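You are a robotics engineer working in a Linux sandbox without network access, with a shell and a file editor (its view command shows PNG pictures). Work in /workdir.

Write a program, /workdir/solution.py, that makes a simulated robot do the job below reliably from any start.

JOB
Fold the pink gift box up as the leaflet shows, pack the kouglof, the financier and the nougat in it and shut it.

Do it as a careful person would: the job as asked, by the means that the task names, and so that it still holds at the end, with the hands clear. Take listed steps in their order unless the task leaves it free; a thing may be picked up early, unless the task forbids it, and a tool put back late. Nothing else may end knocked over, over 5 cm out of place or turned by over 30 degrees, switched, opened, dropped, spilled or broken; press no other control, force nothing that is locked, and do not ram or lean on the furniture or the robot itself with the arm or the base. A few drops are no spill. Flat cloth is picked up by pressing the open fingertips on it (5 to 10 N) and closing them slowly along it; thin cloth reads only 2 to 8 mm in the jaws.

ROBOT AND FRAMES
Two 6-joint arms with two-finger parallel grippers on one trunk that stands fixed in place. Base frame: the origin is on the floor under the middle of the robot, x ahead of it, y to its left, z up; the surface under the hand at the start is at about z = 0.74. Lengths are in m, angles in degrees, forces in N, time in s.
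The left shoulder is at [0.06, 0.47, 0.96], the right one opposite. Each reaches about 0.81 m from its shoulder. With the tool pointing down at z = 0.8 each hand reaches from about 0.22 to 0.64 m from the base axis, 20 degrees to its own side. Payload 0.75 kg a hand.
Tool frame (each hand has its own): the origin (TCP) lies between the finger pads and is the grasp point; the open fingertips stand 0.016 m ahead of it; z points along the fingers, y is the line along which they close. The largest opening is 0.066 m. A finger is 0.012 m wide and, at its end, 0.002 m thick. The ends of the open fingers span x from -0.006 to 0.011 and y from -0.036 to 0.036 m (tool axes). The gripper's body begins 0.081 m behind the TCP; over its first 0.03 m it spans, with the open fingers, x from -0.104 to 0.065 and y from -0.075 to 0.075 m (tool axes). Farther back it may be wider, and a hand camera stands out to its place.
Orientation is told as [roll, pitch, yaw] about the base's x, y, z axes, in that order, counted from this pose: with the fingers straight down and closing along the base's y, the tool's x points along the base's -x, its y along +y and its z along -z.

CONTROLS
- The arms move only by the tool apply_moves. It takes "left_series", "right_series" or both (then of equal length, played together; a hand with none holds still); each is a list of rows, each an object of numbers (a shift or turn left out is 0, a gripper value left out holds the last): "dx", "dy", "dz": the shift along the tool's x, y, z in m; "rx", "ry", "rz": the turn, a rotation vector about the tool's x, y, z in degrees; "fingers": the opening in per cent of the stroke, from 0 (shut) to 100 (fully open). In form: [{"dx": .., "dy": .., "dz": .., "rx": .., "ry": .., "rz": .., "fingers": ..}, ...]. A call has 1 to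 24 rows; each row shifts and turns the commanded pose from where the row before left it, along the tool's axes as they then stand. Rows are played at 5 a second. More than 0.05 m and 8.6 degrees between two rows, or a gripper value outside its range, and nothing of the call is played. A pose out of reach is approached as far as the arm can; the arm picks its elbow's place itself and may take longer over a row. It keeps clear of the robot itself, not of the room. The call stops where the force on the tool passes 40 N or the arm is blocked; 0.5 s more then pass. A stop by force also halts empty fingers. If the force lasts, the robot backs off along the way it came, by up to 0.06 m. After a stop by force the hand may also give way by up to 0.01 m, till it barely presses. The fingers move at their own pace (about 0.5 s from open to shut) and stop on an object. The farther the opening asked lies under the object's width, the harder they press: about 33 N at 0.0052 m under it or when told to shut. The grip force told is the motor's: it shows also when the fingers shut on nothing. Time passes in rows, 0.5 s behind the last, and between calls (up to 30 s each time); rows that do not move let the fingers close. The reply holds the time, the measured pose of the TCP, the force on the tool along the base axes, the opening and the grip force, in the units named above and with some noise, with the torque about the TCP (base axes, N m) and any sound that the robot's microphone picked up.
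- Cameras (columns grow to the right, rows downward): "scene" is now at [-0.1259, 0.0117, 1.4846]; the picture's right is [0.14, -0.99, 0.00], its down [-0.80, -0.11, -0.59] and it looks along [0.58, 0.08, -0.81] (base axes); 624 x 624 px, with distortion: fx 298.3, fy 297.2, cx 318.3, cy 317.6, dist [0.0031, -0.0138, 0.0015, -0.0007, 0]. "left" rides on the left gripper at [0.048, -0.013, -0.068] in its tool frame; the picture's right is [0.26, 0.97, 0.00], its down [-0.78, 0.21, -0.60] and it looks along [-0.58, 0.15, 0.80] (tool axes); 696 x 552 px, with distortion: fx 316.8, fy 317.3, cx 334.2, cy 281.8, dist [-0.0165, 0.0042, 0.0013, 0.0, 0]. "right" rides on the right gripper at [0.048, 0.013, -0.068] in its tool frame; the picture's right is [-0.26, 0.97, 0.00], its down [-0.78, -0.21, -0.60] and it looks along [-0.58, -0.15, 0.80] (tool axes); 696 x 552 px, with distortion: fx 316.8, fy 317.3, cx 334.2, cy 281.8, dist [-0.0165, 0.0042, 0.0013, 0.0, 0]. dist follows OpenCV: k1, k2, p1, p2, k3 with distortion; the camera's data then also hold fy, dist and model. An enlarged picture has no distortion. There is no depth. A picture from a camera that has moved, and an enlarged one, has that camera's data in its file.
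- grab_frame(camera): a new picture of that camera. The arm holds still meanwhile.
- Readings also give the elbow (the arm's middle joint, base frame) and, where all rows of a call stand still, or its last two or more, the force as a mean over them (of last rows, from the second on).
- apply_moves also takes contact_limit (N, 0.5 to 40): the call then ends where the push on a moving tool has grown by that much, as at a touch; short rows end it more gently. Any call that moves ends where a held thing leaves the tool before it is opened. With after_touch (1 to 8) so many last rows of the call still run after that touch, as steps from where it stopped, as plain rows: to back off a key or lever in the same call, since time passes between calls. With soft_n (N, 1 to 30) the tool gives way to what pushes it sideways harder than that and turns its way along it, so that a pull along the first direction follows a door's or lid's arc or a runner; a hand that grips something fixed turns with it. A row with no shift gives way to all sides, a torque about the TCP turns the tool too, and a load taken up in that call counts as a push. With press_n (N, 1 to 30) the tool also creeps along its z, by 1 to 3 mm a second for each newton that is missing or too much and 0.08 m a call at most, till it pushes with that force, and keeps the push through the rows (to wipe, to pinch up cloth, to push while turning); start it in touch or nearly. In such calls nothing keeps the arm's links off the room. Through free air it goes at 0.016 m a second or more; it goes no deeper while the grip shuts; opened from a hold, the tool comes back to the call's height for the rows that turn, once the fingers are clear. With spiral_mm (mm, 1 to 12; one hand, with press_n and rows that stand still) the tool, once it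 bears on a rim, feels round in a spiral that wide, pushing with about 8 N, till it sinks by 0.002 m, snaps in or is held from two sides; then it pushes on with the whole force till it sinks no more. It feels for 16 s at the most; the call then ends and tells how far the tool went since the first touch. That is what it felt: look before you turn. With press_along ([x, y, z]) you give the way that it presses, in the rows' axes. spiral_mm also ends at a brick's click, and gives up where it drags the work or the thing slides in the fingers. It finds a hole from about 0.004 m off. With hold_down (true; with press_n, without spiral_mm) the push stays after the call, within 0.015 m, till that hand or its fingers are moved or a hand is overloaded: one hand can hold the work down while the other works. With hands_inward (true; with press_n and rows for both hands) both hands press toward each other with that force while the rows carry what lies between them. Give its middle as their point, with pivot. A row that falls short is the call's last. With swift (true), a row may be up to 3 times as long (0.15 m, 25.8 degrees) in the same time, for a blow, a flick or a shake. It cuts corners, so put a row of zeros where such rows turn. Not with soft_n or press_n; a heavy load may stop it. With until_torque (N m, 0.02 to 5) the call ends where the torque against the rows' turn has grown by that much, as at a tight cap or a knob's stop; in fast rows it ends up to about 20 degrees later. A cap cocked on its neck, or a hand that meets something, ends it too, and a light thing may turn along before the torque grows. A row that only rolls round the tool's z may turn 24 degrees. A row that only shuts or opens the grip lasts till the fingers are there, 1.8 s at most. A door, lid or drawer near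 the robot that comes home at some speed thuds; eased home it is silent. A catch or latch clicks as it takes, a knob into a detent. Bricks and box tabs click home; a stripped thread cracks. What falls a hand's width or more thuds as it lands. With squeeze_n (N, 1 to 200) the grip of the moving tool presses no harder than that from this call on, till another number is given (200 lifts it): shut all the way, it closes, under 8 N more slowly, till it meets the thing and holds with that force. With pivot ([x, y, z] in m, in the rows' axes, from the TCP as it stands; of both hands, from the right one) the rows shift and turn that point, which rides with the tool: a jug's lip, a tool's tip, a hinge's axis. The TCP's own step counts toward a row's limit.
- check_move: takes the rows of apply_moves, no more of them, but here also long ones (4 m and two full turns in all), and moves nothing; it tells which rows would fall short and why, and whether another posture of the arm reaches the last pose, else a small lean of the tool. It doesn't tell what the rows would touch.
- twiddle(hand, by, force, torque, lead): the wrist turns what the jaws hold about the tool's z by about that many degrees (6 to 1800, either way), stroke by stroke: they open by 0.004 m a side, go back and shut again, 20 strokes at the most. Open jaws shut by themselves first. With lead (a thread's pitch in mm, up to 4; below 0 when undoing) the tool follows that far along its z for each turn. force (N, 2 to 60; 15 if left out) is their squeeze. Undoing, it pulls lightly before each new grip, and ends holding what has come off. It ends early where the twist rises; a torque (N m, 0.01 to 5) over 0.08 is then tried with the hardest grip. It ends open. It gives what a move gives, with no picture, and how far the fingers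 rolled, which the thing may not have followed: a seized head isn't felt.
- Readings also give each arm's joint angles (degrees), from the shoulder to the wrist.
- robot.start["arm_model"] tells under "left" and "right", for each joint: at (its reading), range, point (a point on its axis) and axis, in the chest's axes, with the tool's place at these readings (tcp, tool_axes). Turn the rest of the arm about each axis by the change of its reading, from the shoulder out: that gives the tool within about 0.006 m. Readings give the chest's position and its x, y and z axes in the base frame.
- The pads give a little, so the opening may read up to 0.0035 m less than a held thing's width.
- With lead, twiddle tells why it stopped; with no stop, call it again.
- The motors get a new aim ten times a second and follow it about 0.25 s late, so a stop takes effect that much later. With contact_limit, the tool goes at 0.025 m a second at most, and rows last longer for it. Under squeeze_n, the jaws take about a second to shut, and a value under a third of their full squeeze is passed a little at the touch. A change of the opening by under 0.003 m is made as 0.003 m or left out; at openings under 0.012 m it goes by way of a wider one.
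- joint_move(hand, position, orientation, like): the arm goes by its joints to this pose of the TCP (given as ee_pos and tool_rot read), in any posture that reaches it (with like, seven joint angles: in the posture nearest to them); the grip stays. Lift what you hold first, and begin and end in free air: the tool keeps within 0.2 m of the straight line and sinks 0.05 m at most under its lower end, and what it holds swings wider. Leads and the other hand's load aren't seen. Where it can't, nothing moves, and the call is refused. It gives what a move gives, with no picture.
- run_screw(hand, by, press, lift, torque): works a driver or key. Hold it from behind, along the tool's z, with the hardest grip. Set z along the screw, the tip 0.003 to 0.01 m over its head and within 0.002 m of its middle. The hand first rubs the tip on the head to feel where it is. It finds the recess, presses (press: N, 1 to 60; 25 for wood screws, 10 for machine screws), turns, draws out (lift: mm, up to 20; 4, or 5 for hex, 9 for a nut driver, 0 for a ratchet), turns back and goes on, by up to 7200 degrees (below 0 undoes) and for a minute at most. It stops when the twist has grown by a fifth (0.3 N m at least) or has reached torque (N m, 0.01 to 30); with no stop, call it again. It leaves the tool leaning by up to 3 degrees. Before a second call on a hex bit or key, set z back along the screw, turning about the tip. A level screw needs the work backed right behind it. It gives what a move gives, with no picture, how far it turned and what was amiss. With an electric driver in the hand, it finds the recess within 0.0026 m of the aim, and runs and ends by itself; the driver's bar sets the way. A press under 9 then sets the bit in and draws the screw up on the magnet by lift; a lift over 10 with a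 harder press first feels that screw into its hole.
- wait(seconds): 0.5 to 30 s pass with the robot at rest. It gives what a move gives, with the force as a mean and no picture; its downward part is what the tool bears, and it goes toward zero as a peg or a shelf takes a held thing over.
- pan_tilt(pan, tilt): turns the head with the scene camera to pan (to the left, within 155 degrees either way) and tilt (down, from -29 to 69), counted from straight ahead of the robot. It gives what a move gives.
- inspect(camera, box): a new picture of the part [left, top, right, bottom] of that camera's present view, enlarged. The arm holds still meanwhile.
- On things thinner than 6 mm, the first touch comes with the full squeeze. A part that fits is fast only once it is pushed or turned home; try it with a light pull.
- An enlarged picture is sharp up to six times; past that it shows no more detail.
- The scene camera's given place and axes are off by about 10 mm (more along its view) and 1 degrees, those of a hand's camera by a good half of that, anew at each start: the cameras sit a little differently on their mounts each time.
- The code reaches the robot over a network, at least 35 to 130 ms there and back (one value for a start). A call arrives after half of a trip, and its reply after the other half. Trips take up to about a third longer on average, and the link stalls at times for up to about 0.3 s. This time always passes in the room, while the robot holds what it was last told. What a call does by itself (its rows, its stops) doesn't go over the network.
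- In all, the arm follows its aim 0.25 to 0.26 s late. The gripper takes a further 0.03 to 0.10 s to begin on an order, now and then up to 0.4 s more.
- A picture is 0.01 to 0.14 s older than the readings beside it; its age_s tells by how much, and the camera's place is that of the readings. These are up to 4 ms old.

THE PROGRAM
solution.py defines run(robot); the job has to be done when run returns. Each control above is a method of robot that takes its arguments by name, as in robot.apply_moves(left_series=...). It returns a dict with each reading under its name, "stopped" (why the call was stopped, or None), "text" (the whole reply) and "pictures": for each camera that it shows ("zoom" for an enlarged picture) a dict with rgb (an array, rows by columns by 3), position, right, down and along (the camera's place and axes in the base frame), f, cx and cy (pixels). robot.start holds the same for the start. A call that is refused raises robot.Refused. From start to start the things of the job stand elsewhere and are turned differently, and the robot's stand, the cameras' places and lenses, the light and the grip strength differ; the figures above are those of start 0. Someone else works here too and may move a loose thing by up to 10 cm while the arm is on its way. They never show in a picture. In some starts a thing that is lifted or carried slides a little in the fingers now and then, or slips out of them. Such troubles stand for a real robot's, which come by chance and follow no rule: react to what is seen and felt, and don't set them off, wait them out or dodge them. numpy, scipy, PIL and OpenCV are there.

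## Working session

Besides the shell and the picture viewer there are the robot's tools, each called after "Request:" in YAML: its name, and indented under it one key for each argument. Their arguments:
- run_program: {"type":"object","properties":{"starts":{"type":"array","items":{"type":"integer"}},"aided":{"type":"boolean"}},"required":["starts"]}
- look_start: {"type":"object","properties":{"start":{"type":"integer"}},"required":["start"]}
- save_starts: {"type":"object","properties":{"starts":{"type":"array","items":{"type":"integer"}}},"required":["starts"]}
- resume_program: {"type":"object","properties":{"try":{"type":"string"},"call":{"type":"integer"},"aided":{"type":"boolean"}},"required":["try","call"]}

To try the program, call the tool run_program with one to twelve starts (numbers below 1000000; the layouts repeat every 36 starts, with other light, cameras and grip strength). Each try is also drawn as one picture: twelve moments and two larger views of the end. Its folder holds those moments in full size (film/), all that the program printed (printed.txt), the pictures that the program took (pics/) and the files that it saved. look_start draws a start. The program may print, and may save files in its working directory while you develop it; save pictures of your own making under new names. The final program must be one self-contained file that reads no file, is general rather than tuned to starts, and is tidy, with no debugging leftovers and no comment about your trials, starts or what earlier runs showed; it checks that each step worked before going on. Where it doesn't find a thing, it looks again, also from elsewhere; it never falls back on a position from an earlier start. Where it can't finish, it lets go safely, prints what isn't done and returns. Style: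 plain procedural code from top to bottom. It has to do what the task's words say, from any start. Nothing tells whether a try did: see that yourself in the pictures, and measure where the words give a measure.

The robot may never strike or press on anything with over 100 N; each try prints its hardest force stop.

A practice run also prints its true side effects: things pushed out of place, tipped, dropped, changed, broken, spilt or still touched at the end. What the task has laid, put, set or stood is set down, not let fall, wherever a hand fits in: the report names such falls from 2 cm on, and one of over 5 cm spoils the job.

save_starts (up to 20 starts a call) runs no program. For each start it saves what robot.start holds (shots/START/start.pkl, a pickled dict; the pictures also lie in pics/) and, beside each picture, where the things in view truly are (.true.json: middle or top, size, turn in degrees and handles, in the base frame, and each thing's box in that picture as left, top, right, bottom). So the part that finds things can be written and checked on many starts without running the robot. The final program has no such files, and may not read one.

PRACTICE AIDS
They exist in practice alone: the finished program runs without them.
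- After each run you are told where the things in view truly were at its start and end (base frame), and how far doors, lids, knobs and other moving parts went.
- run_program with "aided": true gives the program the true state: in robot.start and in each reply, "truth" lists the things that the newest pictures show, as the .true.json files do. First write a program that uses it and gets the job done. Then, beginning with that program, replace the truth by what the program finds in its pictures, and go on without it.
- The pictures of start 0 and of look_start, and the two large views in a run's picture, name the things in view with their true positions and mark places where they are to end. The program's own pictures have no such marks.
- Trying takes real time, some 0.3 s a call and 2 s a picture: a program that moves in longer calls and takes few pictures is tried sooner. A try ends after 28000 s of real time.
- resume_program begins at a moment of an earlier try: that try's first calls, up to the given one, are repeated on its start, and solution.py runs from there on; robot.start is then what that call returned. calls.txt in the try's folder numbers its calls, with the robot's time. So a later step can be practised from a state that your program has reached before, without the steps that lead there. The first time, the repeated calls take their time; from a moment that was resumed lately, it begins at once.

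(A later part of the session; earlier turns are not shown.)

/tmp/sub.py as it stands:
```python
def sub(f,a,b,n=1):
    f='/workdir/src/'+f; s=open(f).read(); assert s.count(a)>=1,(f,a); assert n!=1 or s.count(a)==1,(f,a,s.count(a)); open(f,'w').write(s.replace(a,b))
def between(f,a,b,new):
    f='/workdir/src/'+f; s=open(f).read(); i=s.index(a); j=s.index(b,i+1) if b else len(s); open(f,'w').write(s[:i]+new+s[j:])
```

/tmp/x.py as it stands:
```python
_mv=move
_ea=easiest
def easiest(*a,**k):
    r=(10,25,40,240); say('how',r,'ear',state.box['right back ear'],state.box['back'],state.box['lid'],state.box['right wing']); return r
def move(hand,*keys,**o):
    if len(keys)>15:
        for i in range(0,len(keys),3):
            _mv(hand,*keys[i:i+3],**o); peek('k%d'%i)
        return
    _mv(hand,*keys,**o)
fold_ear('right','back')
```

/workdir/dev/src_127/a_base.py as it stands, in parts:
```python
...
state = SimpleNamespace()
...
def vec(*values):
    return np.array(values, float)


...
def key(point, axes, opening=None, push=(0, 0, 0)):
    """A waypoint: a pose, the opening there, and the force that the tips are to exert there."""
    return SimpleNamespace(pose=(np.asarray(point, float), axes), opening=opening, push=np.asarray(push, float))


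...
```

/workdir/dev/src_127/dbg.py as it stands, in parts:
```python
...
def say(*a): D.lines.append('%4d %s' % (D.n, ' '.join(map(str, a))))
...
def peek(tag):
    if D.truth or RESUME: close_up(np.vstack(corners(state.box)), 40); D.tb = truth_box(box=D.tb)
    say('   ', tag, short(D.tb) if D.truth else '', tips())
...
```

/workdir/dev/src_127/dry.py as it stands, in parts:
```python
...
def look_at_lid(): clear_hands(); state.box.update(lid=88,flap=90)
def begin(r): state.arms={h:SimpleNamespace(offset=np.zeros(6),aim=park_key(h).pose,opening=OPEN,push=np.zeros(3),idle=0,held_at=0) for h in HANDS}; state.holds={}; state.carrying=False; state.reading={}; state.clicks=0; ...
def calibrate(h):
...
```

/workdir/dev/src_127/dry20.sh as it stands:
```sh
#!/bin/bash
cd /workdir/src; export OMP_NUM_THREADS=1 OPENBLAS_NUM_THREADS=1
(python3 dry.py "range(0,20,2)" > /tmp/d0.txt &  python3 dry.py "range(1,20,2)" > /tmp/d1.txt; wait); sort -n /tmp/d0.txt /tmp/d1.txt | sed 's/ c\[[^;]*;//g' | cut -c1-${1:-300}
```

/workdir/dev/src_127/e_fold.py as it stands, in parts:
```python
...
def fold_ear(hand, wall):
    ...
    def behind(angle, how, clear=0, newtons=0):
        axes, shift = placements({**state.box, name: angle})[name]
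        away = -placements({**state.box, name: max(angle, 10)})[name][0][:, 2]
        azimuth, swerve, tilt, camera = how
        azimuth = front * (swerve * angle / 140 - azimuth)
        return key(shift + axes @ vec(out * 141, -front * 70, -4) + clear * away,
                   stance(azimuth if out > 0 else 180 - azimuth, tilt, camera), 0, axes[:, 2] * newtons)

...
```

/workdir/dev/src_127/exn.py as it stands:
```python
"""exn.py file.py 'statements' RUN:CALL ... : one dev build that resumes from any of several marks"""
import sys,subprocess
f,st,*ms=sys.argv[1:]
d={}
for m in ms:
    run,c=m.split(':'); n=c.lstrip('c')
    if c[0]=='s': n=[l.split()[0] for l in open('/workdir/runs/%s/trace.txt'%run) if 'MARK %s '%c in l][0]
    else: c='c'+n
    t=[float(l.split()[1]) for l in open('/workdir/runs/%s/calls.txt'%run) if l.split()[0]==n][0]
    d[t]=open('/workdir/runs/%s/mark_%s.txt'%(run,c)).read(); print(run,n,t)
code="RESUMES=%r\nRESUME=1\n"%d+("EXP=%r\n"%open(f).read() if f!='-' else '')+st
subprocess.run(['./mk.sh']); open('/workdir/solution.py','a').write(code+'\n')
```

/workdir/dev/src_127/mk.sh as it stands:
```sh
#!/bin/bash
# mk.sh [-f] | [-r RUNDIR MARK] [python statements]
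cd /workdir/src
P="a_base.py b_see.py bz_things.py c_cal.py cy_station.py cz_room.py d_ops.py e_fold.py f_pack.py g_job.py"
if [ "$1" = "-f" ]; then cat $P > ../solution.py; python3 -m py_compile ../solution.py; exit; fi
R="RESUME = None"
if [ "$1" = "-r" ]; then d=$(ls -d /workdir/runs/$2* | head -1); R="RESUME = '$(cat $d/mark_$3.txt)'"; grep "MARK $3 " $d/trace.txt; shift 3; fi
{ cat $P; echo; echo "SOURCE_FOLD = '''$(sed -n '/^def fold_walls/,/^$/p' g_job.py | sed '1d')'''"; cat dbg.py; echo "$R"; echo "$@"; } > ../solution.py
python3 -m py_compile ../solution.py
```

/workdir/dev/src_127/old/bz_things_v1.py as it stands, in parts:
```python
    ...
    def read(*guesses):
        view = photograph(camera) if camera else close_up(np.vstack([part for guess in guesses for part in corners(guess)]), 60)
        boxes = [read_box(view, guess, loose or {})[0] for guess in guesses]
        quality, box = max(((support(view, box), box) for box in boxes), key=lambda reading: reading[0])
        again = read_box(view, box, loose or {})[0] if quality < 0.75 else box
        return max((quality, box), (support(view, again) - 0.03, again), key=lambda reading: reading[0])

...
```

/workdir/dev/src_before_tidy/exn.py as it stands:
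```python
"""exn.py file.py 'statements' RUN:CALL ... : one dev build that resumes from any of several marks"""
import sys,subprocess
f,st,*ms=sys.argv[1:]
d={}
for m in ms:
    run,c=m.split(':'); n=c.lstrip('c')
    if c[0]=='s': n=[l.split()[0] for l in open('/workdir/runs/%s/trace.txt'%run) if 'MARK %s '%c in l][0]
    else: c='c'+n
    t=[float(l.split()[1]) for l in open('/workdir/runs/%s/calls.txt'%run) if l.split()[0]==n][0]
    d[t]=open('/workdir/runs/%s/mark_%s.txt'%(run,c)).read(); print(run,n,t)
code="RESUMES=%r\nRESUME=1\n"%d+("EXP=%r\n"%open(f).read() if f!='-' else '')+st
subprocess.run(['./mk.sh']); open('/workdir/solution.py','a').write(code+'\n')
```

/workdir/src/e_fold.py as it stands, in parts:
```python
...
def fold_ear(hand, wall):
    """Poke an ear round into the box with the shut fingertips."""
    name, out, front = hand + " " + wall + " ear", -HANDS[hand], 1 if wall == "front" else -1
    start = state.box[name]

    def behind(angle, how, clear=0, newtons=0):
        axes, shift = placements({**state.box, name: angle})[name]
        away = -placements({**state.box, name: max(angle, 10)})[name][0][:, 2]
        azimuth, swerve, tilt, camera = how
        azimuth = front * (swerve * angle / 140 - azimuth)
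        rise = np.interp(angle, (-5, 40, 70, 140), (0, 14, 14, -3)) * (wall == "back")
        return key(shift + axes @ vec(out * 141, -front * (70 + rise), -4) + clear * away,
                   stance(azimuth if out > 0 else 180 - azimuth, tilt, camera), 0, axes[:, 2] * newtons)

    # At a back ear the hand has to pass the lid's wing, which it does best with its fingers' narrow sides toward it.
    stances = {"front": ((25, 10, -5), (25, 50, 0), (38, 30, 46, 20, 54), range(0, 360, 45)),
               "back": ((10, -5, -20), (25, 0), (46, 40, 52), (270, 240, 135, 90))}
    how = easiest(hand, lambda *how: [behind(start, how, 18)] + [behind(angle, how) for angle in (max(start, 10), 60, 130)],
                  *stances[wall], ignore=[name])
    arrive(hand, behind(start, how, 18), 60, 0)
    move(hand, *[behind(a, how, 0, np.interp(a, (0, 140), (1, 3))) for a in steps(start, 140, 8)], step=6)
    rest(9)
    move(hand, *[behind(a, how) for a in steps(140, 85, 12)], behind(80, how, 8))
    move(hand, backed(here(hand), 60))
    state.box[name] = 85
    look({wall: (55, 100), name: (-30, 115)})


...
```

```bash
cd /workdir/src; cat > /tmp/p.py <<'E'
exec(open('/tmp/sub.py').read())
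sub('e_fold.py','''        rise = np.interp(angle, (-5, 40, 70, 140), (0, 14, 14, -3)) * (wall == "back")
        return key(shift + axes @ vec(out * 141, -front * (70 + rise), -4) + clear * away,
''','''        return key(shift + axes @ vec(out * radius, -front * height, -4) + clear * away,
''')
sub('e_fold.py','''    start = state.box[name]

    def behind(angle, how''','''    start, (radius, height) = state.box[name], {"front": (141, 70), "back": (143, 64)}[wall]

    def behind(angle, how''')
E
python3 /tmp/p.py; grep -n "ear" b_see.py | head; cat dbg.py | head -150; python3 exn.py /tmp/x.py "QUIET=2500; D.trace=set()" 127_start60:351
```

```text
19:    ear = [(105.3, 54.3), (148.5, 54.3), (152.5, 58), (152.5, 91), (127.3, 105.2), (105.3, 106.7)]
23:                ("front ear", "front", 105.3, [(u, -v) for u, v in reversed(ear)]),
24:                ("back ear", "back", 105.3, ear),
126:    """For each pixel: how surely it is the card's pink, whether it is the robot's grey, its shade, whether the robot is near."""
202:def search(view, box, reach, turns, cell=4.0):
233:    own, near, far = first_hit(box, pose[0], np.r_[points - 3 * outward, points + 3 * across, points + 6 * across]).reshape(3, -1)
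235:    free = np.isinf(near) & np.isinf(far)
236:    inside = np.isfinite(near) & np.isfinite(far) & ((near > 1.008) | (np.abs(np.abs(folds) - 62) < 42) & (near > 0.99))
249:    """Offsets along the edges' normals, how clearly an edge shows at each, and whether the robot is in the way there."""
271:    """Where edges show near the expected ones: sample numbers, pixels and normals."""


# ---- development aids
import pickle, base64, zlib, time, traceback, inspect as _inspect
np.set_printoptions(linewidth=200, suppress=True, precision=1)
D = SimpleNamespace(n=0, log=[], views=[], truth={}, last=[], t0=time.time(), shown={}, off=None, stack=[], trace=set(), cheat=False, lines=[], part=0, dry=False, tb=None)
def say(*a): D.lines.append('%4d %s' % (D.n, ' '.join(map(str, a))))
_print = print
def print(*a): say('PRINT', *a); _print('#%d' % D.n, *a)
_call = call
def call(name, **arguments):
    r = _call(name, **arguments); D.n += 1
    if r.get('pictures'):
        D.last = r.get('truth', [])
        for t in D.last: D.truth[t['name'].replace('pink gift box ', '')] = t
    if name == 'apply_moves':
        D.log.append((D.n, list(D.stack), [k[:-7] for k in arguments if k.endswith('_series')], {h: (a.command, a.aim, a.push, a.way.copy(), a.sag.copy(), a.offset.copy(), a.opening) for h, a in state.arms.items()},
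                      {k: v for k, v in r.items() if k not in ('pictures', 'truth', 'text')}))
    for l in r['text'].split('\n'):
        if 'heard' in l: say('   ', l[:120])
    if r.get('stopped'): say('    STOP', r['stopped'][:160])
    return r
_as_view = as_view
def as_view(picture, camera):
    p = {**picture, 'rgb': cv2.imencode('.jpg', picture['rgb'][..., ::-1], [cv2.IMWRITE_JPEG_QUALITY, 96, cv2.IMWRITE_JPEG_SAMPLING_FACTOR, cv2.IMWRITE_JPEG_SAMPLING_FACTOR_444])[1]}
    D.views.append((D.n, camera, p, {k: x for k, x in state.reading.items() if k not in ('pictures', 'truth', 'text')}, dict(getattr(state, 'box', {})), D.last, dict(state.mounts), {h: a.offset for h, a in state.arms.items()}))
    return _as_view(picture, camera)
def dump():
    pickle.dump((D.log, D.views), open('log%02d.pkl' % D.part, 'wb')); D.part += 1; D.log, D.views = [], []
    open('trace.txt', 'w').write('\n'.join(D.lines) + '\n')
def mark(name):
    s = {k: v for k, v in vars(state).items() if k not in ('robot', 'reading', 'shots')}
    if 'overview' in s: s['overview'] = SimpleNamespace(**{**vars(s['overview']), 'rgb': np.zeros((624, 1, 1), 'u1'), 'colours': None})
    open('mark_%s.txt' % name, 'w').write(base64.b64encode(zlib.compress(pickle.dumps((D.n, s, D.off, name)))).decode())
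    say('MARK', name, 'call', D.n, 'clock', state.reading.get('clock'), 'real %.0f' % (time.time() - D.t0))
def restore(robot):
    text = RESUME if RESUME != 1 else RESUMES[min(RESUMES, key=lambda t: abs(t - (robot.start.get('clock') or robot.wait(seconds=0.5)['clock'])))]
    D.n, s, D.off, name = pickle.loads(zlib.decompress(base64.b64decode(text)))
    state.locked = set(); state.standing = set(); vars(state).update(wish=None, bad_places=[], choices=[], bad_choices=[]); vars(state).update(s); [vars(a).setdefault('held_at',0) for a in state.arms.values()]; state.robot = robot; state.shots = []; state.reading = robot.start
    if 'left_ee_pos' not in robot.start: call('wait', seconds=0.5)
    return name
NAMES = {'front wall': 'front', 'back wall': 'back', 'tuck flap': 'flap'}
for _s in ('left', 'right'): NAMES.update({_s + ' outer wall': _s + ' outer', _s + ' wall top': _s + ' top', _s + ' inner wall': _s + ' inner', _s + ' lid wing': _s + ' wing'})
def truth_box(last=None, box=None):
    b = dict(box if box is not None else state.box); last = D.last if last is None else last
    for t in last:
        n = t['name'].replace('pink gift box ', '')
        if n == 'pink gift box': b['x'], b['y'], b['yaw'], b['tilt'] = t['centre'][0] * 1000, t['centre'][1] * 1000, t['yaw'], t['tilt']
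        if 'now' in t and NAMES.get(n, n) in PANELS: b[NAMES.get(n, n)] = t['now']
    return b
def abbr(h): return ''.join(w[0] for w in h.split()) if ' ' in h else h
def short(b):
    ch = [h for h in HINGES if abs(D.shown.get(h, 0) - b[h]) > 2.5]; D.shown.update({h: b[h] for h in ch})
    return '(%.0f %.0f %.0f%s) ' % (b['x'], b['y'], b['yaw'], ' tilt %s' % b['tilt'] if b.get('tilt') else '') + ' '.join('%s %.0f' % (abbr(h), b[h]) for h in ch)
def tips():
    B = turn(Z, state.box['yaw']); out = []
    for h, a in state.arms.items():
        if a.aim[0][2] < TABLE + 230:
            p = actual(h)[0]; f = lambda v: '%.0f %.0f %.0f' % tuple(B.T @ v)
            out.append('%s[%s e %s F %s g%.0f]' % (h[0], f(p - at(0, 0, 0)), f(p - a.aim[0]), f(force(h)), gap(h)))
    return ' '.join(out)
def peek(tag):
    if D.truth or RESUME: close_up(np.vstack(corners(state.box)), 40); D.tb = truth_box(box=D.tb)
    say('   ', tag, short(D.tb) if D.truth else '', tips())
_support = support
def support(v, b): state.support = _support(v, b); return state.support
_look = look
def look(loose=None, *alt, **o):
    _look(loose, *alt, **o); b = state.box
    if not D.truth: return say('    look', short(b), 'q %.2f' % state.support)
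    t = D.tb = truth_box(box=D.tb)
    if D.off is None: D.off = place() - place(t)
    e = place() - place(t) - D.off
    fresh = truth_box(box={})
    bad = [h for h in HINGES if h in fresh and abs(b[h] - t[h]) > (5 if h in (loose or ()) else 9)]
    if loose or bad or spread_of(e) > 7 or state.support < 0.7:
        say('    look', short(t), '| q %.2f' % state.support, 'E %s' % e if spread_of(e) > 7 else '', *['%s %.0f!%.0f' % (abbr(h), b[h], t[h]) for h in bad])
    if D.cheat:
        b.update({h: t[h] for h in bad if abs(b[h] - t[h]) > 10})
        if spread_of(e) > 18: b.update(zip(('x', 'y', 'yaw'), place(t) + D.off))
MN = ['q1', 'q2', 'q3', 'q4', 'q5', 'q6', 'plat', 'table', 'things', 'other', 'box']
def note(hand, what, keys, cloud, tips, limit, moved=()):
    m = np.min([margins(hand, k, c, tips, c is cloud) for k, c in zip(keys, [cloud] * (len(keys) - len(moved)) + list(moved))], axis=0)
    bad = ' '.join('%s %.0f' % (n, v) for n, v in zip(MN, m) if v < limit)
    if bad: say('    plan', hand[0], what, '|', bad)
_easiest = easiest
def easiest(hand, plan, *choices, **o):
    best = _easiest(hand, plan, *choices, **o); keys = plan(*best); cloud = box_points(o.get('folds'), o.get('ignore', ()))
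    note(hand, str(best).replace(' ', ''), keys, cloud, 22, 5, [box_points(dict(zip(("x", "y", "yaw"), s)), o.get('ignore', ())) for s in o.get('way', ())])
    return best
_play = play
def play(paths, **o):
    caller = _inspect.stack(0)[1].function
    if caller == 'travel':
        for h, rows in paths.items(): note(h, 'travel', rows, box_points(), 0, -1)
    _play(paths, **o)
    if caller == 'move' and D.stack and D.stack[-1] in D.trace and _inspect.stack(0)[2].function == D.stack[-1]: (wall(next(iter(paths)), 'L') if D.stack[-1] in ('crease_top', 'roll_over', 'click_home') else 0, D.stack[-1] in ('crease_top', 'roll_over', 'click_home')) [1] or peek('L%d' % (_inspect.stack(0)[2].lineno - globals()['_' + D.stack[-1]].__code__.co_firstlineno))
_rest = rest
def rest(seconds): _rest(seconds); D.dry or peek('peak')
def wrapped(name):
    f = globals()['_' + name] = globals()[name]
    def g(*a, **k):
        D.dry or D.stack or mark('c%d' % D.n) or D.lines.pop()
        say('  ' * len(D.stack) + name, *[np.round(x) if isinstance(x, np.ndarray) else x for x in a[:3] if isinstance(x, (str, int, np.ndarray))]); D.stack.append(name)
        try: return f(*a, **k)
        finally: D.stack.pop()
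    globals()[name] = g
for _n in 'calibrate slide carry tip_up lift_lid overfold_back fold_front fold_ear raise_side square_back crease_top roll_over click_home bend_wing pinch_wing bend_flap pack shut_lid press_lid withdraw'.split(): wrapped(_n)
_press = press
def press(hand, *a): _press(hand, *a); say('    pressed', tips())
_grip = grip
def grip(hand, n): _grip(hand, n); say('    grip', tips())
_find_cake = find_cake
def find_cake(name):
    c = _find_cake(name); t = D.truth.get(name)
    say('    cake', name, 'q %.2f' % c.quality, np.round(c.foot[:2]), c.yaw, t and (t['centre'], t['yaw'], t['tilt'])); return c
STAGES = ['begin(robot)', 'get_ready()'] + [l.strip() for l in SOURCE_FOLD.strip().split('\n')] + ['pass', 'pack_cakes()', 'pass', 'shut_box()']
def run(robot):
    try:
        first = 0
        if RESUME: restore(robot); first = state.stage
        if EXP:
            try: exec(EXP, globals())
            finally: _print('\n'.join(l[5:] for l in D.lines if 'MARK' not in l)[-QUIET:])
            return
        i, again = first, 0
        while i < min(len(STAGES), LAST):
            state.stage, state.robot = i, robot
            if i: say('==', i, STAGES[i]); D.dry or (mark('s%d' % i if not again else 'r%d' % i), dump())
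            try: exec(STAGES[i], globals(), {'robot': robot}); i += 1
            except Trouble as trouble:
                if not 2 <= i <= 12 or again == 2 or D.dry: raise
                again += 1; i = 2; start_over(trouble)
        print('END', state.reading.get('clock'), 'real %.0f' % (time.time() - D.t0))
    except Trouble as trouble:
        print('NOT DONE stage', state.stage, trouble); D.dry or withdraw()
    except Exception:
        print(traceback.format_exc()[-700:])
    finally: D.dry or (mark('end'), dump())
LAST, EXP, QUIET = 99, None, 1
def wall(hand, tag=''):
    close_up(np.vstack(corners(state.box)), 40); t = D.tb = truth_box(box=D.tb); o, p, i = [t[hand + n] for n in (' outer', ' top', ' inner')]
    say(tag, '%.1f %.1f %.1f' % (o, p, i), 'tab %.1f %.1f' % tuple(chain_point((58.1, o), (6.9, p), (58.3, i)) * (-1, 1) + (0, 1.5)), 'ears %.0f %.0f' % (t[hand + ' front ear'], t[hand + ' back ear']), re.search(hand[0] + r'\[.*?\]|$', tips())[0])
127_start60 351 577.3
```

Request:
resume_program:
  try: "127_start60"
  call: 351
  aided: true

```text
start 60: the program ran to its end; ended at 612 s after 24 calls; force stops 0; side effects: wj parcel is still touched; picture: runs/130_start60/film.png
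truly, at the start (base frame, m): pink gift box middle [0.268, 0.226, 0.741], turned -104.0 degrees; kouglof middle [0.431, -0.071, 0.755], turned 126.0 degrees; pink gift box inside top [0.272, 0.225, 0.743], turned -104.0 degrees; financier middle [0.366, -0.118, 0.753], turned 126.0 degrees; nougat middle [0.301, -0.164, 0.754], turned 126.0 degrees; pink gift box back wall middle [0.346, 0.206, 0.741], turned to -0.0 degrees (shut 90.0, open 0.0); pink gift box lid middle [0.423, 0.186, 0.741], turned to -0.0 degrees (shut 90.0, open 0.0); pink gift box left back ear middle [0.376, 0.329, 0.741], turned to 0.0 degrees (shut 90.0, open 0.0); pink gift box left lid wing middle [0.452, 0.3, 0.741], turned to 0.0 degrees (shut 90.0, open 0.0); gold cake dish middle [0.366, -0.118, 0.744], turned 126.0 degrees; pink gift box left outer wall middle [0.302, 0.359, 0.741], turned to -0.0 degrees (shut 90.0, open 0.0); pink gift box tuck flap middle [0.495, 0.167, 0.741], turned to -0.0 degrees (shut 90.0, open 0.0); pink gift box left wall top middle [0.31, 0.39, 0.741], turned to -0.0 degrees (shut 90.0, open 0.0); pink gift box right back ear middle [0.313, 0.083, 0.741], turned to 0.0 degrees (shut 90.0, open 0.0); pink gift box right lid wing middle [0.393, 0.071, 0.741], turned to 0.0 degrees (shut 90.0, open 0.0); pink gift box front wall middle [0.19, 0.246, 0.741], turned to 0.0 degrees (shut 90.0, open 0.0)
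truly, at the end (base frame, m): pink gift box middle [0.355, 0.223, 0.741], turned -88.0 degrees; kouglof middle [0.431, -0.071, 0.755], turned 126.0 degrees; pink gift box inside top [0.359, 0.223, 0.743], turned -88.0 degrees; financier middle [0.366, -0.118, 0.753], turned 126.0 degrees; nougat middle [0.301, -0.164, 0.754], turned 126.0 degrees; pink gift box front wall middle [0.295, 0.22, 0.769], turned to 73.7 degrees (shut 90.0, open 0.0); pink gift box right inner wall middle [0.363, 0.023, 0.751], turned to 20.3 degrees (shut 90.0, open 0.0); pink gift box right wall top middle [0.362, 0.053, 0.742], turned to 0.2 degrees (shut 90.0, open 0.0); pink gift box right outer wall middle [0.36, 0.085, 0.741], turned to -0.0 degrees (shut 90.0, open 0.0); pink gift box right back ear middle [0.402, 0.099, 0.769], turned to 25.2 degrees (shut 90.0, open 0.0); pink gift box right front ear middle [0.321, 0.116, 0.774], turned to 90.5 degrees (shut 90.0, open 0.0); pink gift box back wall middle [0.407, 0.225, 0.771], turned to 89.0 degrees (shut 90.0, open 0.0); pink gift box left front ear middle [0.286, 0.347, 0.767], turned to -11.0 degrees (shut 90.0, open 0.0); pink gift box right lid wing middle [0.422, 0.108, 0.849], turned to 12.5 degrees (shut 90.0, open 0.0); pink gift box left outer wall middle [0.349, 0.36, 0.742], turned to 0.0 degrees (shut 90.0, open 0.0); pink gift box left back ear middle [0.412, 0.35, 0.769], turned to -26.3 degrees (shut 90.0, open 0.0)
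truly, parts that move: pink gift box back wall turns from 90 (shut) to 0 (open) degrees: -0 at the start, -0 to 95.3 on the way, 89 at the end; pink gift box lid turns from 90 (shut) to 0 (open) degrees: -0 at the start, -13.3 to -0 on the way, -7.7 at the end; pink gift box left back ear turns from 90 (shut) to 0 (open) degrees: 0 at the start, -26.3 to 0 on the way, -26.3 at the end; pink gift box left lid wing turns from 90 (shut) to 0 (open) degrees: 0 at the start, 0 to 0 on the way, 0 at the end; pink gift box left outer wall turns from 90 (shut) to 0 (open) degrees: -0 at the start, -0 to 0.1 on the way, 0 at the end; pink gift box tuck flap turns from 90 (shut) to 0 (open) degrees: -0 at the start, -0 to -0 on the way, -0 at the end; pink gift box left wall top turns from 90 (shut) to 0 (open) degrees: -0 at the start, -0 to -0 on the way, -0 at the end; pink gift box right back ear turns from 90 (shut) to 0 (open) degrees: 0 at the start, -26.3 to 46.3 on the way, 25.2 at the end
fold_ear right back
how (10, 25, 40, 240) ear -26.958790875048813 80.2543410540361 -11.326354859249541 0.0
    k0 (346 212 -94) front 74 back 84 lid -11 flap 6 lfe -11 lbe -26 li 21 rfe 90 ri 20 l[-30 -34 5 e 1 -1 2 F 0 -0 25 g0] r[145 63 8 e 3 2 -5 F -4 4 -3 g0]
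    k3 (346 212 -94) back 91 rbe 20 l[-30 -34 5 e 1 -1 2 F 0 -1 24 g0] r[142 45 12 e -1 -0 -4 F -5 5 -3 g0]
    k6 (346 212 -94) back 95 rbe 29 rw 3 l[-30 -34 5 e 1 -1 2 F 0 -0 25 g0] r[138 39 15 e 2 8 -2 F -2 5 -3 g0]
    k9 (346 212 -94) rw 6 l[-30 -34 5 e 1 -1 2 F -0 -2 24 g0] r[132 42 18 e 8 21 -1 F 2 4 -2 g0]
    k12 (346 212 -94) rw 10 l[-30 -35 5 e 1 -1 2 F 1 -1 25 g0] r[120 48 24 e 11 31 4 F 7 3 2 g0]
    k15 (349 216 -92) rw 13 l[-32 -33 5 e -2 0 1 F -2 0 25 g0] r[112 56 19 e 18 38 -1 F 16 -0 4 g0]
    k18 (355 222 -88) lid -8 rbe 40 rw 27 l[-36 -30 5 e -5 4 1 F -4 2 25 g0] r[100 70 20 e 20 45 2 F 16 -2 4 g0]
    peak (355 223 -87) rbe 46 rw 30 l[-36 -30 5 e -5 4 1 F -6 2 25 g0] r[98 70 21 e 18 44 2 F 15 1 3 g0]
    look (355 223 -88) back 89 rbe 25 rw 12 | q 0.97
```

```bash
cd /workdir/src; cat > /tmp/p.py <<'E'
exec(open('/tmp/sub.py').read())
sub('e_fold.py','''    # At a back ear the hand has to pass the lid's wing, which it does best with its fingers' narrow sides toward it.
''','''    # At a back ear the hand stays ahead of the back wall: else it tips that wall, and the ear's corner sticks on the strip.
''')
sub('e_fold.py','''((10, -5, -20), (25, 0), (46, 40, 52), (270, 240, 135, 90))''','''((-10, -20, -5), (0,), (46, 52, 40), (270, 240, 315, 135, 90))''')
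E
python3 /tmp/p.py; cat > /tmp/x.py <<'E'
_mv=move
_ea=easiest
def easiest(*a,**k):
    r=_ea(*a,**k); say('how',r,'ear',state.box['right back ear'],state.box['back'],state.box['lid'],state.box['right wing']); return r
def move(hand,*keys,**o):
    if len(keys)>15:
        for i in range(0,len(keys),3):
            _mv(hand,*keys[i:i+3],**o); peek('k%d'%i)
        return
    _mv(hand,*keys,**o)
fold_ear('right','back')
E
python3 exn.py /tmp/x.py "QUIET=2500; D.trace=set()" 127_start60:351 127_start63:395 127_start56:335
```

```text
127_start60 351 577.3
127_start63 395 626.2
127_start56 335 519.5
```

Request:
resume_program:
  try: "127_start60"
  call: 351
  aided: true

```text
start 60: the program ran to its end; ended at 612 s after 24 calls; force stops 0; side effects: wj parcel is still touched; picture: runs/131_start60/film.png
truly, at the start (base frame, m): pink gift box middle [0.268, 0.226, 0.741], turned -104.0 degrees; kouglof middle [0.431, -0.071, 0.755], turned 126.0 degrees; pink gift box inside top [0.272, 0.225, 0.743], turned -104.0 degrees; financier middle [0.366, -0.118, 0.753], turned 126.0 degrees; nougat middle [0.301, -0.164, 0.754], turned 126.0 degrees; pink gift box back wall middle [0.346, 0.206, 0.741], turned to -0.0 degrees (shut 90.0, open 0.0); pink gift box lid middle [0.423, 0.186, 0.741], turned to -0.0 degrees (shut 90.0, open 0.0); pink gift box left back ear middle [0.376, 0.329, 0.741], turned to 0.0 degrees (shut 90.0, open 0.0); pink gift box left lid wing middle [0.452, 0.3, 0.741], turned to 0.0 degrees (shut 90.0, open 0.0); gold cake dish middle [0.366, -0.118, 0.744], turned 126.0 degrees; pink gift box left outer wall middle [0.302, 0.359, 0.741], turned to -0.0 degrees (shut 90.0, open 0.0); pink gift box tuck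 flap middle [0.495, 0.167, 0.741], turned to -0.0 degrees (shut 90.0, open 0.0); pink gift box left wall top middle [0.31, 0.39, 0.741], turned to -0.0 degrees (shut 90.0, open 0.0); pink gift box right back ear middle [0.313, 0.083, 0.741], turned to 0.0 degrees (shut 90.0, open 0.0); pink gift box right lid wing middle [0.393, 0.071, 0.741], turned to 0.0 degrees (shut 90.0, open 0.0); pink gift box front wall middle [0.19, 0.246, 0.741], turned to 0.0 degrees (shut 90.0, open 0.0)
truly, at the end (base frame, m): pink gift box middle [0.346, 0.212, 0.741], turned -94.0 degrees; kouglof middle [0.431, -0.071, 0.755], turned 126.0 degrees; pink gift box inside top [0.35, 0.212, 0.743], turned -94.0 degrees; financier middle [0.366, -0.118, 0.753], turned 126.0 degrees; nougat middle [0.301, -0.164, 0.754], turned 126.0 degrees; pink gift box front wall middle [0.287, 0.216, 0.769], turned to 73.7 degrees (shut 90.0, open 0.0); pink gift box right inner wall middle [0.333, 0.013, 0.752], turned to 20.3 degrees (shut 90.0, open 0.0); pink gift box right wall top middle [0.335, 0.043, 0.742], turned to 0.2 degrees (shut 90.0, open 0.0); pink gift box right back ear middle [0.374, 0.105, 0.773], turned to 88.0 degrees (shut 90.0, open 0.0); pink gift box right outer wall middle [0.337, 0.075, 0.742], turned to 0.1 degrees (shut 90.0, open 0.0); pink gift box right front ear middle [0.302, 0.11, 0.774], turned to 90.5 degrees (shut 90.0, open 0.0); pink gift box right lid wing middle [0.425, 0.089, 0.843], turned to 0.3 degrees (shut 90.0, open 0.0); pink gift box left front ear middle [0.292, 0.343, 0.767], turned to -11.0 degrees (shut 90.0, open 0.0); pink gift box back wall middle [0.404, 0.208, 0.77], turned to 78.3 degrees (shut 90.0, open 0.0); pink gift box left outer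 wall middle [0.356, 0.35, 0.742], turned to 0.1 degrees (shut 90.0, open 0.0); pink gift box left back ear middle [0.421, 0.333, 0.766], turned to -26.3 degrees (shut 90.0, open 0.0)
truly, parts that move: pink gift box back wall turns from 90 (shut) to 0 (open) degrees: -0 at the start, -0 to 86.9 on the way, 78.3 at the end; pink gift box lid turns from 90 (shut) to 0 (open) degrees: -0 at the start, -16.1 to -0 on the way, -16.1 at the end; pink gift box left back ear turns from 90 (shut) to 0 (open) degrees: 0 at the start, -26.3 to 0 on the way, -26.3 at the end; pink gift box left lid wing turns from 90 (shut) to 0 (open) degrees: 0 at the start, 0 to 0 on the way, 0 at the end; pink gift box left outer wall turns from 90 (shut) to 0 (open) degrees: -0 at the start, -0 to 0.1 on the way, 0.1 at the end; pink gift box tuck flap turns from 90 (shut) to 0 (open) degrees: -0 at the start, -0 to -0 on the way, -0 at the end; pink gift box left wall top turns from 90 (shut) to 0 (open) degrees: -0 at the start, -0 to -0 on the way, -0 at the end; pink gift box right back ear turns from 90 (shut) to 0 (open) degrees: 0 at the start, -26.3 to 148.3 on the way, 88 at the end
fold_ear right back
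    plan r (-10,0,40,270) | things 3 box 1
how (-10, 0, 40, 270) ear -26.958790875048813 80.2543410540361 -11.326354859249541 0.0
    k0 (346 212 -94) front 74 back 87 lid -11 flap 6 lfe -11 lbe -26 li 21 rfe 90 rbe -3 ri 20 l[-30 -34 5 e 1 -1 2 F -0 0 25 g0] r[147 68 7 e 5 7 -5 F -1 4 -3 g0]
    k3 (346 212 -94) rbe 28 l[-30 -34 5 e 1 -1 2 F 0 -1 25 g0] r[142 43 10 e -1 -2 -5 F -5 4 -3 g0]
    k6 (346 212 -94) rbe 46 l[-30 -34 5 e 1 -1 2 F 1 -0 24 g0] r[135 30 13 e -1 -1 -4 F -2 2 -3 g0]
    k9 (346 212 -94) back 83 rbe 68 l[-30 -34 5 e 1 -1 2 F 0 -1 23 g0] r[123 22 20 e -2 1 0 F 4 -2 2 g0]
    k12 (346 212 -94) rbe 89 l[-30 -34 5 e 1 -1 2 F 1 -0 24 g0] r[108 17 22 e -1 0 2 F 4 -1 2 g0]
    k15 (346 212 -94) lid -16 rbe 119 l[-30 -34 5 e 1 -1 2 F 0 1 23 g0] r[92 20 22 e -2 3 2 F 6 -2 2 g0]
    k18 (346 212 -94) back 78 rbe 146 l[-30 -34 5 e 1 -1 2 F 1 -0 23 g0] r[79 30 21 e -1 5 2 F 5 -3 1 g0]
    peak (346 212 -94)  l[-30 -34 5 e 1 -1 2 F 1 -0 24 g0] r[79 32 21 e -1 6 3 F 1 -2 2 g0]
    look (346 212 -94) rbe 88 | q 0.94
```

```bash
cd /workdir/src; cat > /tmp/p.py <<'E'
exec(open('/tmp/sub.py').read())
sub('e_fold.py','''vec(out * radius, -front * height, -4)''','''vec(out * 141, -front * 70, -4)''')
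sub('e_fold.py','''    start, (radius, height) = state.box[name], {"front": (141, 70), "back": (143, 64)}[wall]
''','''    start = state.box[name]
''')
sub('dry.py','''state.reading={};''','''state.reading={'right_finger_force':4};''')
E
python3 /tmp/p.py; ./mk.sh "D.trace=set(); LAST=99"; ./dry20.sh 330
```

```text
0 ; s[310,205,-62] ; s[310,205,-62] ; crease_top.r:r things 4 ; pack.financier:r box 3 ; (19s)
1 ; s[310,145,-62] ; (17s)
2 ; s[310,125,-62] ; (17s)
3 ; s[310,205,-62] ; crease_top.r:r things 5 ; pack.financier:r box 2 ; (17s)
4 ; s[310,195,-62] ; (18s)
5 ; s[310,195,-62] ; (17s)
6 ; s[310,165,-62] ; (17s)
7 ; s[,290,180,-112] ; s[280,195,-62] ; s[280,195,-62] ; (19s)
8 ; s[310,205,-62] ; (17s)
9 ; s[310,190,-94] ; s[310,205,-62] ; pack.financier:r box 2 ; (19s)
10 ; s[280,195,-62] ; (19s)
11 ; s[310,205,-62] ; pack.kouglof:r q6 2 ; pack.kouglof:move r set_down q6 1 ; (17s)
12 ; s[310,195,-62] ; (17s)
13 ; s[310,230,-52] ; s[300,235,-62] ; pack.financier:r plat 0 ; pack.financier:move r set_down plat 0 ; (18s)
14 ; s[310,205,-62] ; (17s)
15 ; s[310,210,-62] ; crease_top.r:r things 1 ; crease_top.r:move r arrive things 1 ; pack.financier:r box 2 ; pack.nougat:r box -1 ; (17s)
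16 ; s[310,250,-92] ; s[310,215,-62] ; crease_top.r:r things 4 ; pack.financier:r box 2 ; pack.kouglof:r box 2 ; pack.nougat:r box -1 ; (18s)
17 ; s[,290,180,-117] ; s[280,195,-62] ; s[280,195,-62] ; (19s)
18 ; s[310,225,-62] ; s[310,225,-62] ; crease_top.r:r things 0 ; crease_top.r:move r arrive things 0 ; pack.financier:r box 2 ; pack.kouglof:r box 2 ; (19s)
19 ; s[310,225,-62] ; crease_top.r:r things 1 ; crease_top.r:move r arrive things 1 ; carry:r q6 2 ; pack.financier:r box 2 ; pack.kouglof:r box 2 ; pack.nougat:r box -1 ; carry:l box 4 ; (18s)
```

Request:
run_program:
  starts: [56,58,60,63,65,47,48,50,43,55,22,29]
  aided: true

```text
start 56: the program ran to its end; ended at 1638 s after 850 calls; force stops 0; side effects: none; picture: runs/132_start56/film.png
truly, at the start (base frame, m): pink gift box middle [0.325, 0.149, 0.741], turned -92.0 degrees; kouglof middle [0.488, -0.146, 0.755], turned 94.0 degrees; pink gift box inside top [0.329, 0.149, 0.743], turned -92.0 degrees; financier middle [0.408, -0.152, 0.753], turned 94.0 degrees; nougat middle [0.328, -0.158, 0.754], turned 94.0 degrees; pink gift box front wall middle [0.245, 0.152, 0.741], turned to 0.0 degrees (shut 90.0, open 0.0); pink gift box back wall middle [0.406, 0.146, 0.741], turned to -0.0 degrees (shut 90.0, open 0.0); pink gift box right outer wall middle [0.32, 0.012, 0.741], turned to -0.0 degrees (shut 90.0, open 0.0); pink gift box left outer wall middle [0.331, 0.286, 0.741], turned to -0.0 degrees (shut 90.0, open 0.0); pink gift box right front ear middle [0.241, 0.025, 0.741], turned to -0.0 degrees (shut 90.0, open 0.0); pink gift box right back ear middle [0.399, 0.019, 0.741], turned to 0.0 degrees (shut 90.0, open 0.0); pink gift box left front ear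 middle [0.251, 0.279, 0.741], turned to -0.0 degrees (shut 90.0, open 0.0); pink gift box left back ear middle [0.409, 0.273, 0.741], turned to 0.0 degrees (shut 90.0, open 0.0); pink gift box lid middle [0.485, 0.143, 0.741], turned to -0.0 degrees (shut 90.0, open 0.0); gold cake dish middle [0.408, -0.152, 0.744], turned 94.0 degrees; pink gift box right wall top middle [0.319, -0.021, 0.741], turned to -0.0 degrees (shut 90.0, open 0.0)
truly, at the end (base frame, m): pink gift box middle [0.329, 0.118, 0.741], turned -89.0 degrees; pink gift box left wall top middle [0.326, 0.223, 0.8], turned to 89.6 degrees (shut 90.0, open 0.0); twine spool middle [0.415, -0.34, 0.757], turned 180.0 degrees; pink gift box left outer wall middle [0.326, 0.226, 0.771], turned to 89.5 degrees (shut 90.0, open 0.0); pink gift box left front ear middle [0.297, 0.222, 0.769], turned to 89.4 degrees (shut 90.0, open 0.0); pink gift box left inner wall middle [0.326, 0.219, 0.771], turned to 89.6 degrees (shut 90.0, open 0.0); pink gift box left lid wing middle [0.328, 0.213, 0.776], turned to 96.2 degrees (shut 90.0, open 0.0); twine spool middle [0.535, -0.34, 0.757], turned 180.0 degrees; pink gift box lid middle [0.329, 0.118, 0.797], turned to 91.4 degrees (shut 90.0, open 0.0); slate platter middle [0.485, 0.62, 0.743], turned -90.0 degrees; pink gift box front wall middle [0.277, 0.117, 0.77], turned to 89.2 degrees (shut 90.0, open 0.0); pink gift box tuck flap middle [0.28, 0.117, 0.769], turned to 88.1 degrees (shut 90.0, open 0.0); pink gift box back wall middle [0.38, 0.119, 0.771], turned to 91.2 degrees (shut 90.0, open 0.0); gold cake dish middle [0.408, -0.152, 0.744], turned 94.0 degrees
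truly, parts that move: pink gift box front wall turns from 90 (shut) to 0 (open) degrees: 0 at the start, 0 to 145.9 on the way, 89.2 at the end; pink gift box back wall turns from 90 (shut) to 0 (open) degrees: -0 at the start, -0 to 150.2 on the way, 91.2 at the end; pink gift box right outer wall turns from 90 (shut) to 0 (open) degrees: -0 at the start, -0.1 to 90.5 on the way, 89.5 at the end; pink gift box left outer wall turns from 90 (shut) to 0 (open) degrees: -0 at the start, -0.1 to 90.6 on the way, 89.5 at the end; pink gift box right front ear turns from 90 (shut) to 0 (open) degrees: -0 at the start, -22 to 153.9 on the way, 89.4 at the end; pink gift box right back ear turns from 90 (shut) to 0 (open) degrees: 0 at the start, -41.8 to 142.8 on the way, 89.5 at the end; pink gift box left front ear turns from 90 (shut) to 0 (open) degrees: -0 at the start, -22 to 157.2 on the way, 89.4 at the end; pink gift box left back ear turns from 90 (shut) to 0 (open) degrees: 0 at the start, -41.8 to 147.5 on the way, 89.5 at the end
#850 END 1637.7 real 2420

start 58: the program ran to its end; ended at 1620 s after 859 calls; force stops 1, the hardest at 40 N; side effects: none; picture: runs/132_start58/film.png
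truly, at the start (base frame, m): pink gift box middle [0.271, 0.178, 0.741], turned -92.0 degrees; kouglof middle [0.317, -0.154, 0.755], turned -63.0 degrees; pink gift box inside top [0.275, 0.178, 0.743], turned -92.0 degrees; financier middle [0.389, -0.118, 0.753], turned -63.0 degrees; nougat middle [0.46, -0.082, 0.754], turned -63.0 degrees; gold cake dish middle [0.389, -0.118, 0.744], turned -63.0 degrees; pink gift box right inner wall middle [0.264, -0.023, 0.741], turned to 0.0 degrees (shut 90.0, open 0.0); pink gift box right wall top middle [0.265, 0.008, 0.741], turned to -0.0 degrees (shut 90.0, open 0.0); pink gift box right back ear middle [0.345, 0.048, 0.741], turned to 0.0 degrees (shut 90.0, open 0.0); pink gift box right outer wall middle [0.266, 0.04, 0.741], turned to -0.0 degrees (shut 90.0, open 0.0); pink gift box right lid wing middle [0.426, 0.054, 0.741], turned to 0.0 degrees (shut 90.0, open 0.0); twine spool middle [0.315, -0.34, 0.757], turned 180.0 degrees; pink gift box front wall middle [0.191, 0.181, 0.741], turned to 0.0 degrees (shut 90.0, open 0.0); pink gift box right front ear middle [0.187, 0.053, 0.741], turned to -0.0 degrees (shut 90.0, open 0.0); twine spool middle [0.435, -0.34, 0.757], turned 180.0 degrees; pink gift box back wall middle [0.351, 0.175, 0.741], turned to -0.0 degrees (shut 90.0, open 0.0)
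truly, at the end (base frame, m): pink gift box middle [0.333, 0.109, 0.741], turned -84.0 degrees; twine spool middle [0.315, -0.34, 0.757], turned 180.0 degrees; pink gift box left wall top middle [0.323, 0.214, 0.8], turned to 88.9 degrees (shut 90.0, open 0.0); twine spool middle [0.435, -0.34, 0.757], turned 180.0 degrees; pink gift box left outer wall middle [0.322, 0.217, 0.771], turned to 89.5 degrees (shut 90.0, open 0.0); pink gift box left front ear middle [0.293, 0.211, 0.769], turned to 89.4 degrees (shut 90.0, open 0.0); pink gift box left inner wall middle [0.323, 0.21, 0.771], turned to 90.4 degrees (shut 90.0, open 0.0); pink gift box left lid wing middle [0.325, 0.203, 0.776], turned to 98.7 degrees (shut 90.0, open 0.0); slate platter middle [0.385, 0.62, 0.743], turned -90.0 degrees; pink gift box lid middle [0.334, 0.109, 0.797], turned to 91.3 degrees (shut 90.0, open 0.0); pink gift box front wall middle [0.282, 0.104, 0.77], turned to 89.1 degrees (shut 90.0, open 0.0); pink gift box tuck flap middle [0.285, 0.104, 0.769], turned to 88.2 degrees (shut 90.0, open 0.0); pink gift box back wall middle [0.384, 0.114, 0.771], turned to 91.3 degrees (shut 90.0, open 0.0); gold cake dish middle [0.389, -0.118, 0.744], turned -63.0 degrees
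truly, parts that move: pink gift box right inner wall turns from 90 (shut) to 0 (open) degrees: 0 at the start, 0 to 108.8 on the way, 84.6 at the end; pink gift box right wall top turns from 90 (shut) to 0 (open) degrees: -0 at the start, -0.5 to 95.2 on the way, 94.7 at the end; pink gift box right back ear turns from 90 (shut) to 0 (open) degrees: 0 at the start, -43 to 144 on the way, 89.5 at the end; pink gift box right outer wall turns from 90 (shut) to 0 (open) degrees: -0 at the start, -0.1 to 91 on the way, 89.6 at the end; pink gift box right lid wing turns from 90 (shut) to 0 (open) degrees: 0 at the start, -3.1 to 166.2 on the way, 98.9 at the end; pink gift box front wall turns from 90 (shut) to 0 (open) degrees: 0 at the start, 0 to 142.6 on the way, 89.1 at the end; pink gift box right front ear turns from 90 (shut) to 0 (open) degrees: -0 at the start, -13.2 to 150.6 on the way, 89.4 at the end; pink gift box back wall turns from 90 (shut) to 0 (open) degrees: -0 at the start, -0 to 150.5 on the way, 91.3 at the end
#111 While tipping the flap up: a move was stopped: stopped in row 2 (right hand): the force on the tool passed its limit at 40 N (the readings are from after the stop); the commanded pose is now the measured one.
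#859 END 1620.0 real 2385

start 60: the program ran to its end; ended at 1862 s after 935 calls; force stops 0; side effects: none; picture: runs/132_start60/film.png
truly, at the start (base frame, m): pink gift box middle [0.268, 0.226, 0.741], turned -104.0 degrees; kouglof middle [0.431, -0.071, 0.755], turned 126.0 degrees; pink gift box inside top [0.272, 0.225, 0.743], turned -104.0 degrees; financier middle [0.366, -0.118, 0.753], turned 126.0 degrees; nougat middle [0.301, -0.164, 0.754], turned 126.0 degrees; pink gift box back wall middle [0.346, 0.206, 0.741], turned to -0.0 degrees (shut 90.0, open 0.0); pink gift box lid middle [0.423, 0.186, 0.741], turned to -0.0 degrees (shut 90.0, open 0.0); pink gift box left back ear middle [0.376, 0.329, 0.741], turned to 0.0 degrees (shut 90.0, open 0.0); pink gift box left lid wing middle [0.452, 0.3, 0.741], turned to 0.0 degrees (shut 90.0, open 0.0); gold cake dish middle [0.366, -0.118, 0.744], turned 126.0 degrees; pink gift box left outer wall middle [0.302, 0.359, 0.741], turned to -0.0 degrees (shut 90.0, open 0.0); pink gift box tuck flap middle [0.495, 0.167, 0.741], turned to -0.0 degrees (shut 90.0, open 0.0); pink gift box left wall top middle [0.31, 0.39, 0.741], turned to -0.0 degrees (shut 90.0, open 0.0); pink gift box right back ear middle [0.313, 0.083, 0.741], turned to 0.0 degrees (shut 90.0, open 0.0); pink gift box right lid wing middle [0.393, 0.071, 0.741], turned to 0.0 degrees (shut 90.0, open 0.0); pink gift box front wall middle [0.19, 0.246, 0.741], turned to 0.0 degrees (shut 90.0, open 0.0)
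truly, at the end (base frame, m): pink gift box middle [0.323, 0.111, 0.741], turned -91.0 degrees; twine spool middle [0.315, -0.34, 0.757], turned 180.0 degrees; pink gift box left wall top middle [0.325, 0.216, 0.799], turned to 91.6 degrees (shut 90.0, open 0.0); twine spool middle [0.435, -0.34, 0.757], turned 180.0 degrees; pink gift box left outer wall middle [0.325, 0.219, 0.771], turned to 89.5 degrees (shut 90.0, open 0.0); pink gift box left front ear middle [0.295, 0.216, 0.769], turned to 89.4 degrees (shut 90.0, open 0.0); pink gift box left inner wall middle [0.325, 0.212, 0.771], turned to 87.7 degrees (shut 90.0, open 0.0); pink gift box left lid wing middle [0.326, 0.206, 0.776], turned to 96.4 degrees (shut 90.0, open 0.0); slate platter middle [0.385, 0.62, 0.743], turned -90.0 degrees; pink gift box lid middle [0.324, 0.111, 0.797], turned to 91.5 degrees (shut 90.0, open 0.0); pink gift box front wall middle [0.271, 0.112, 0.77], turned to 89.2 degrees (shut 90.0, open 0.0); pink gift box tuck flap middle [0.274, 0.112, 0.769], turned to 88.1 degrees (shut 90.0, open 0.0); pink gift box back wall middle [0.374, 0.11, 0.771], turned to 91.2 degrees (shut 90.0, open 0.0); gold cake dish middle [0.366, -0.118, 0.744], turned 126.0 degrees
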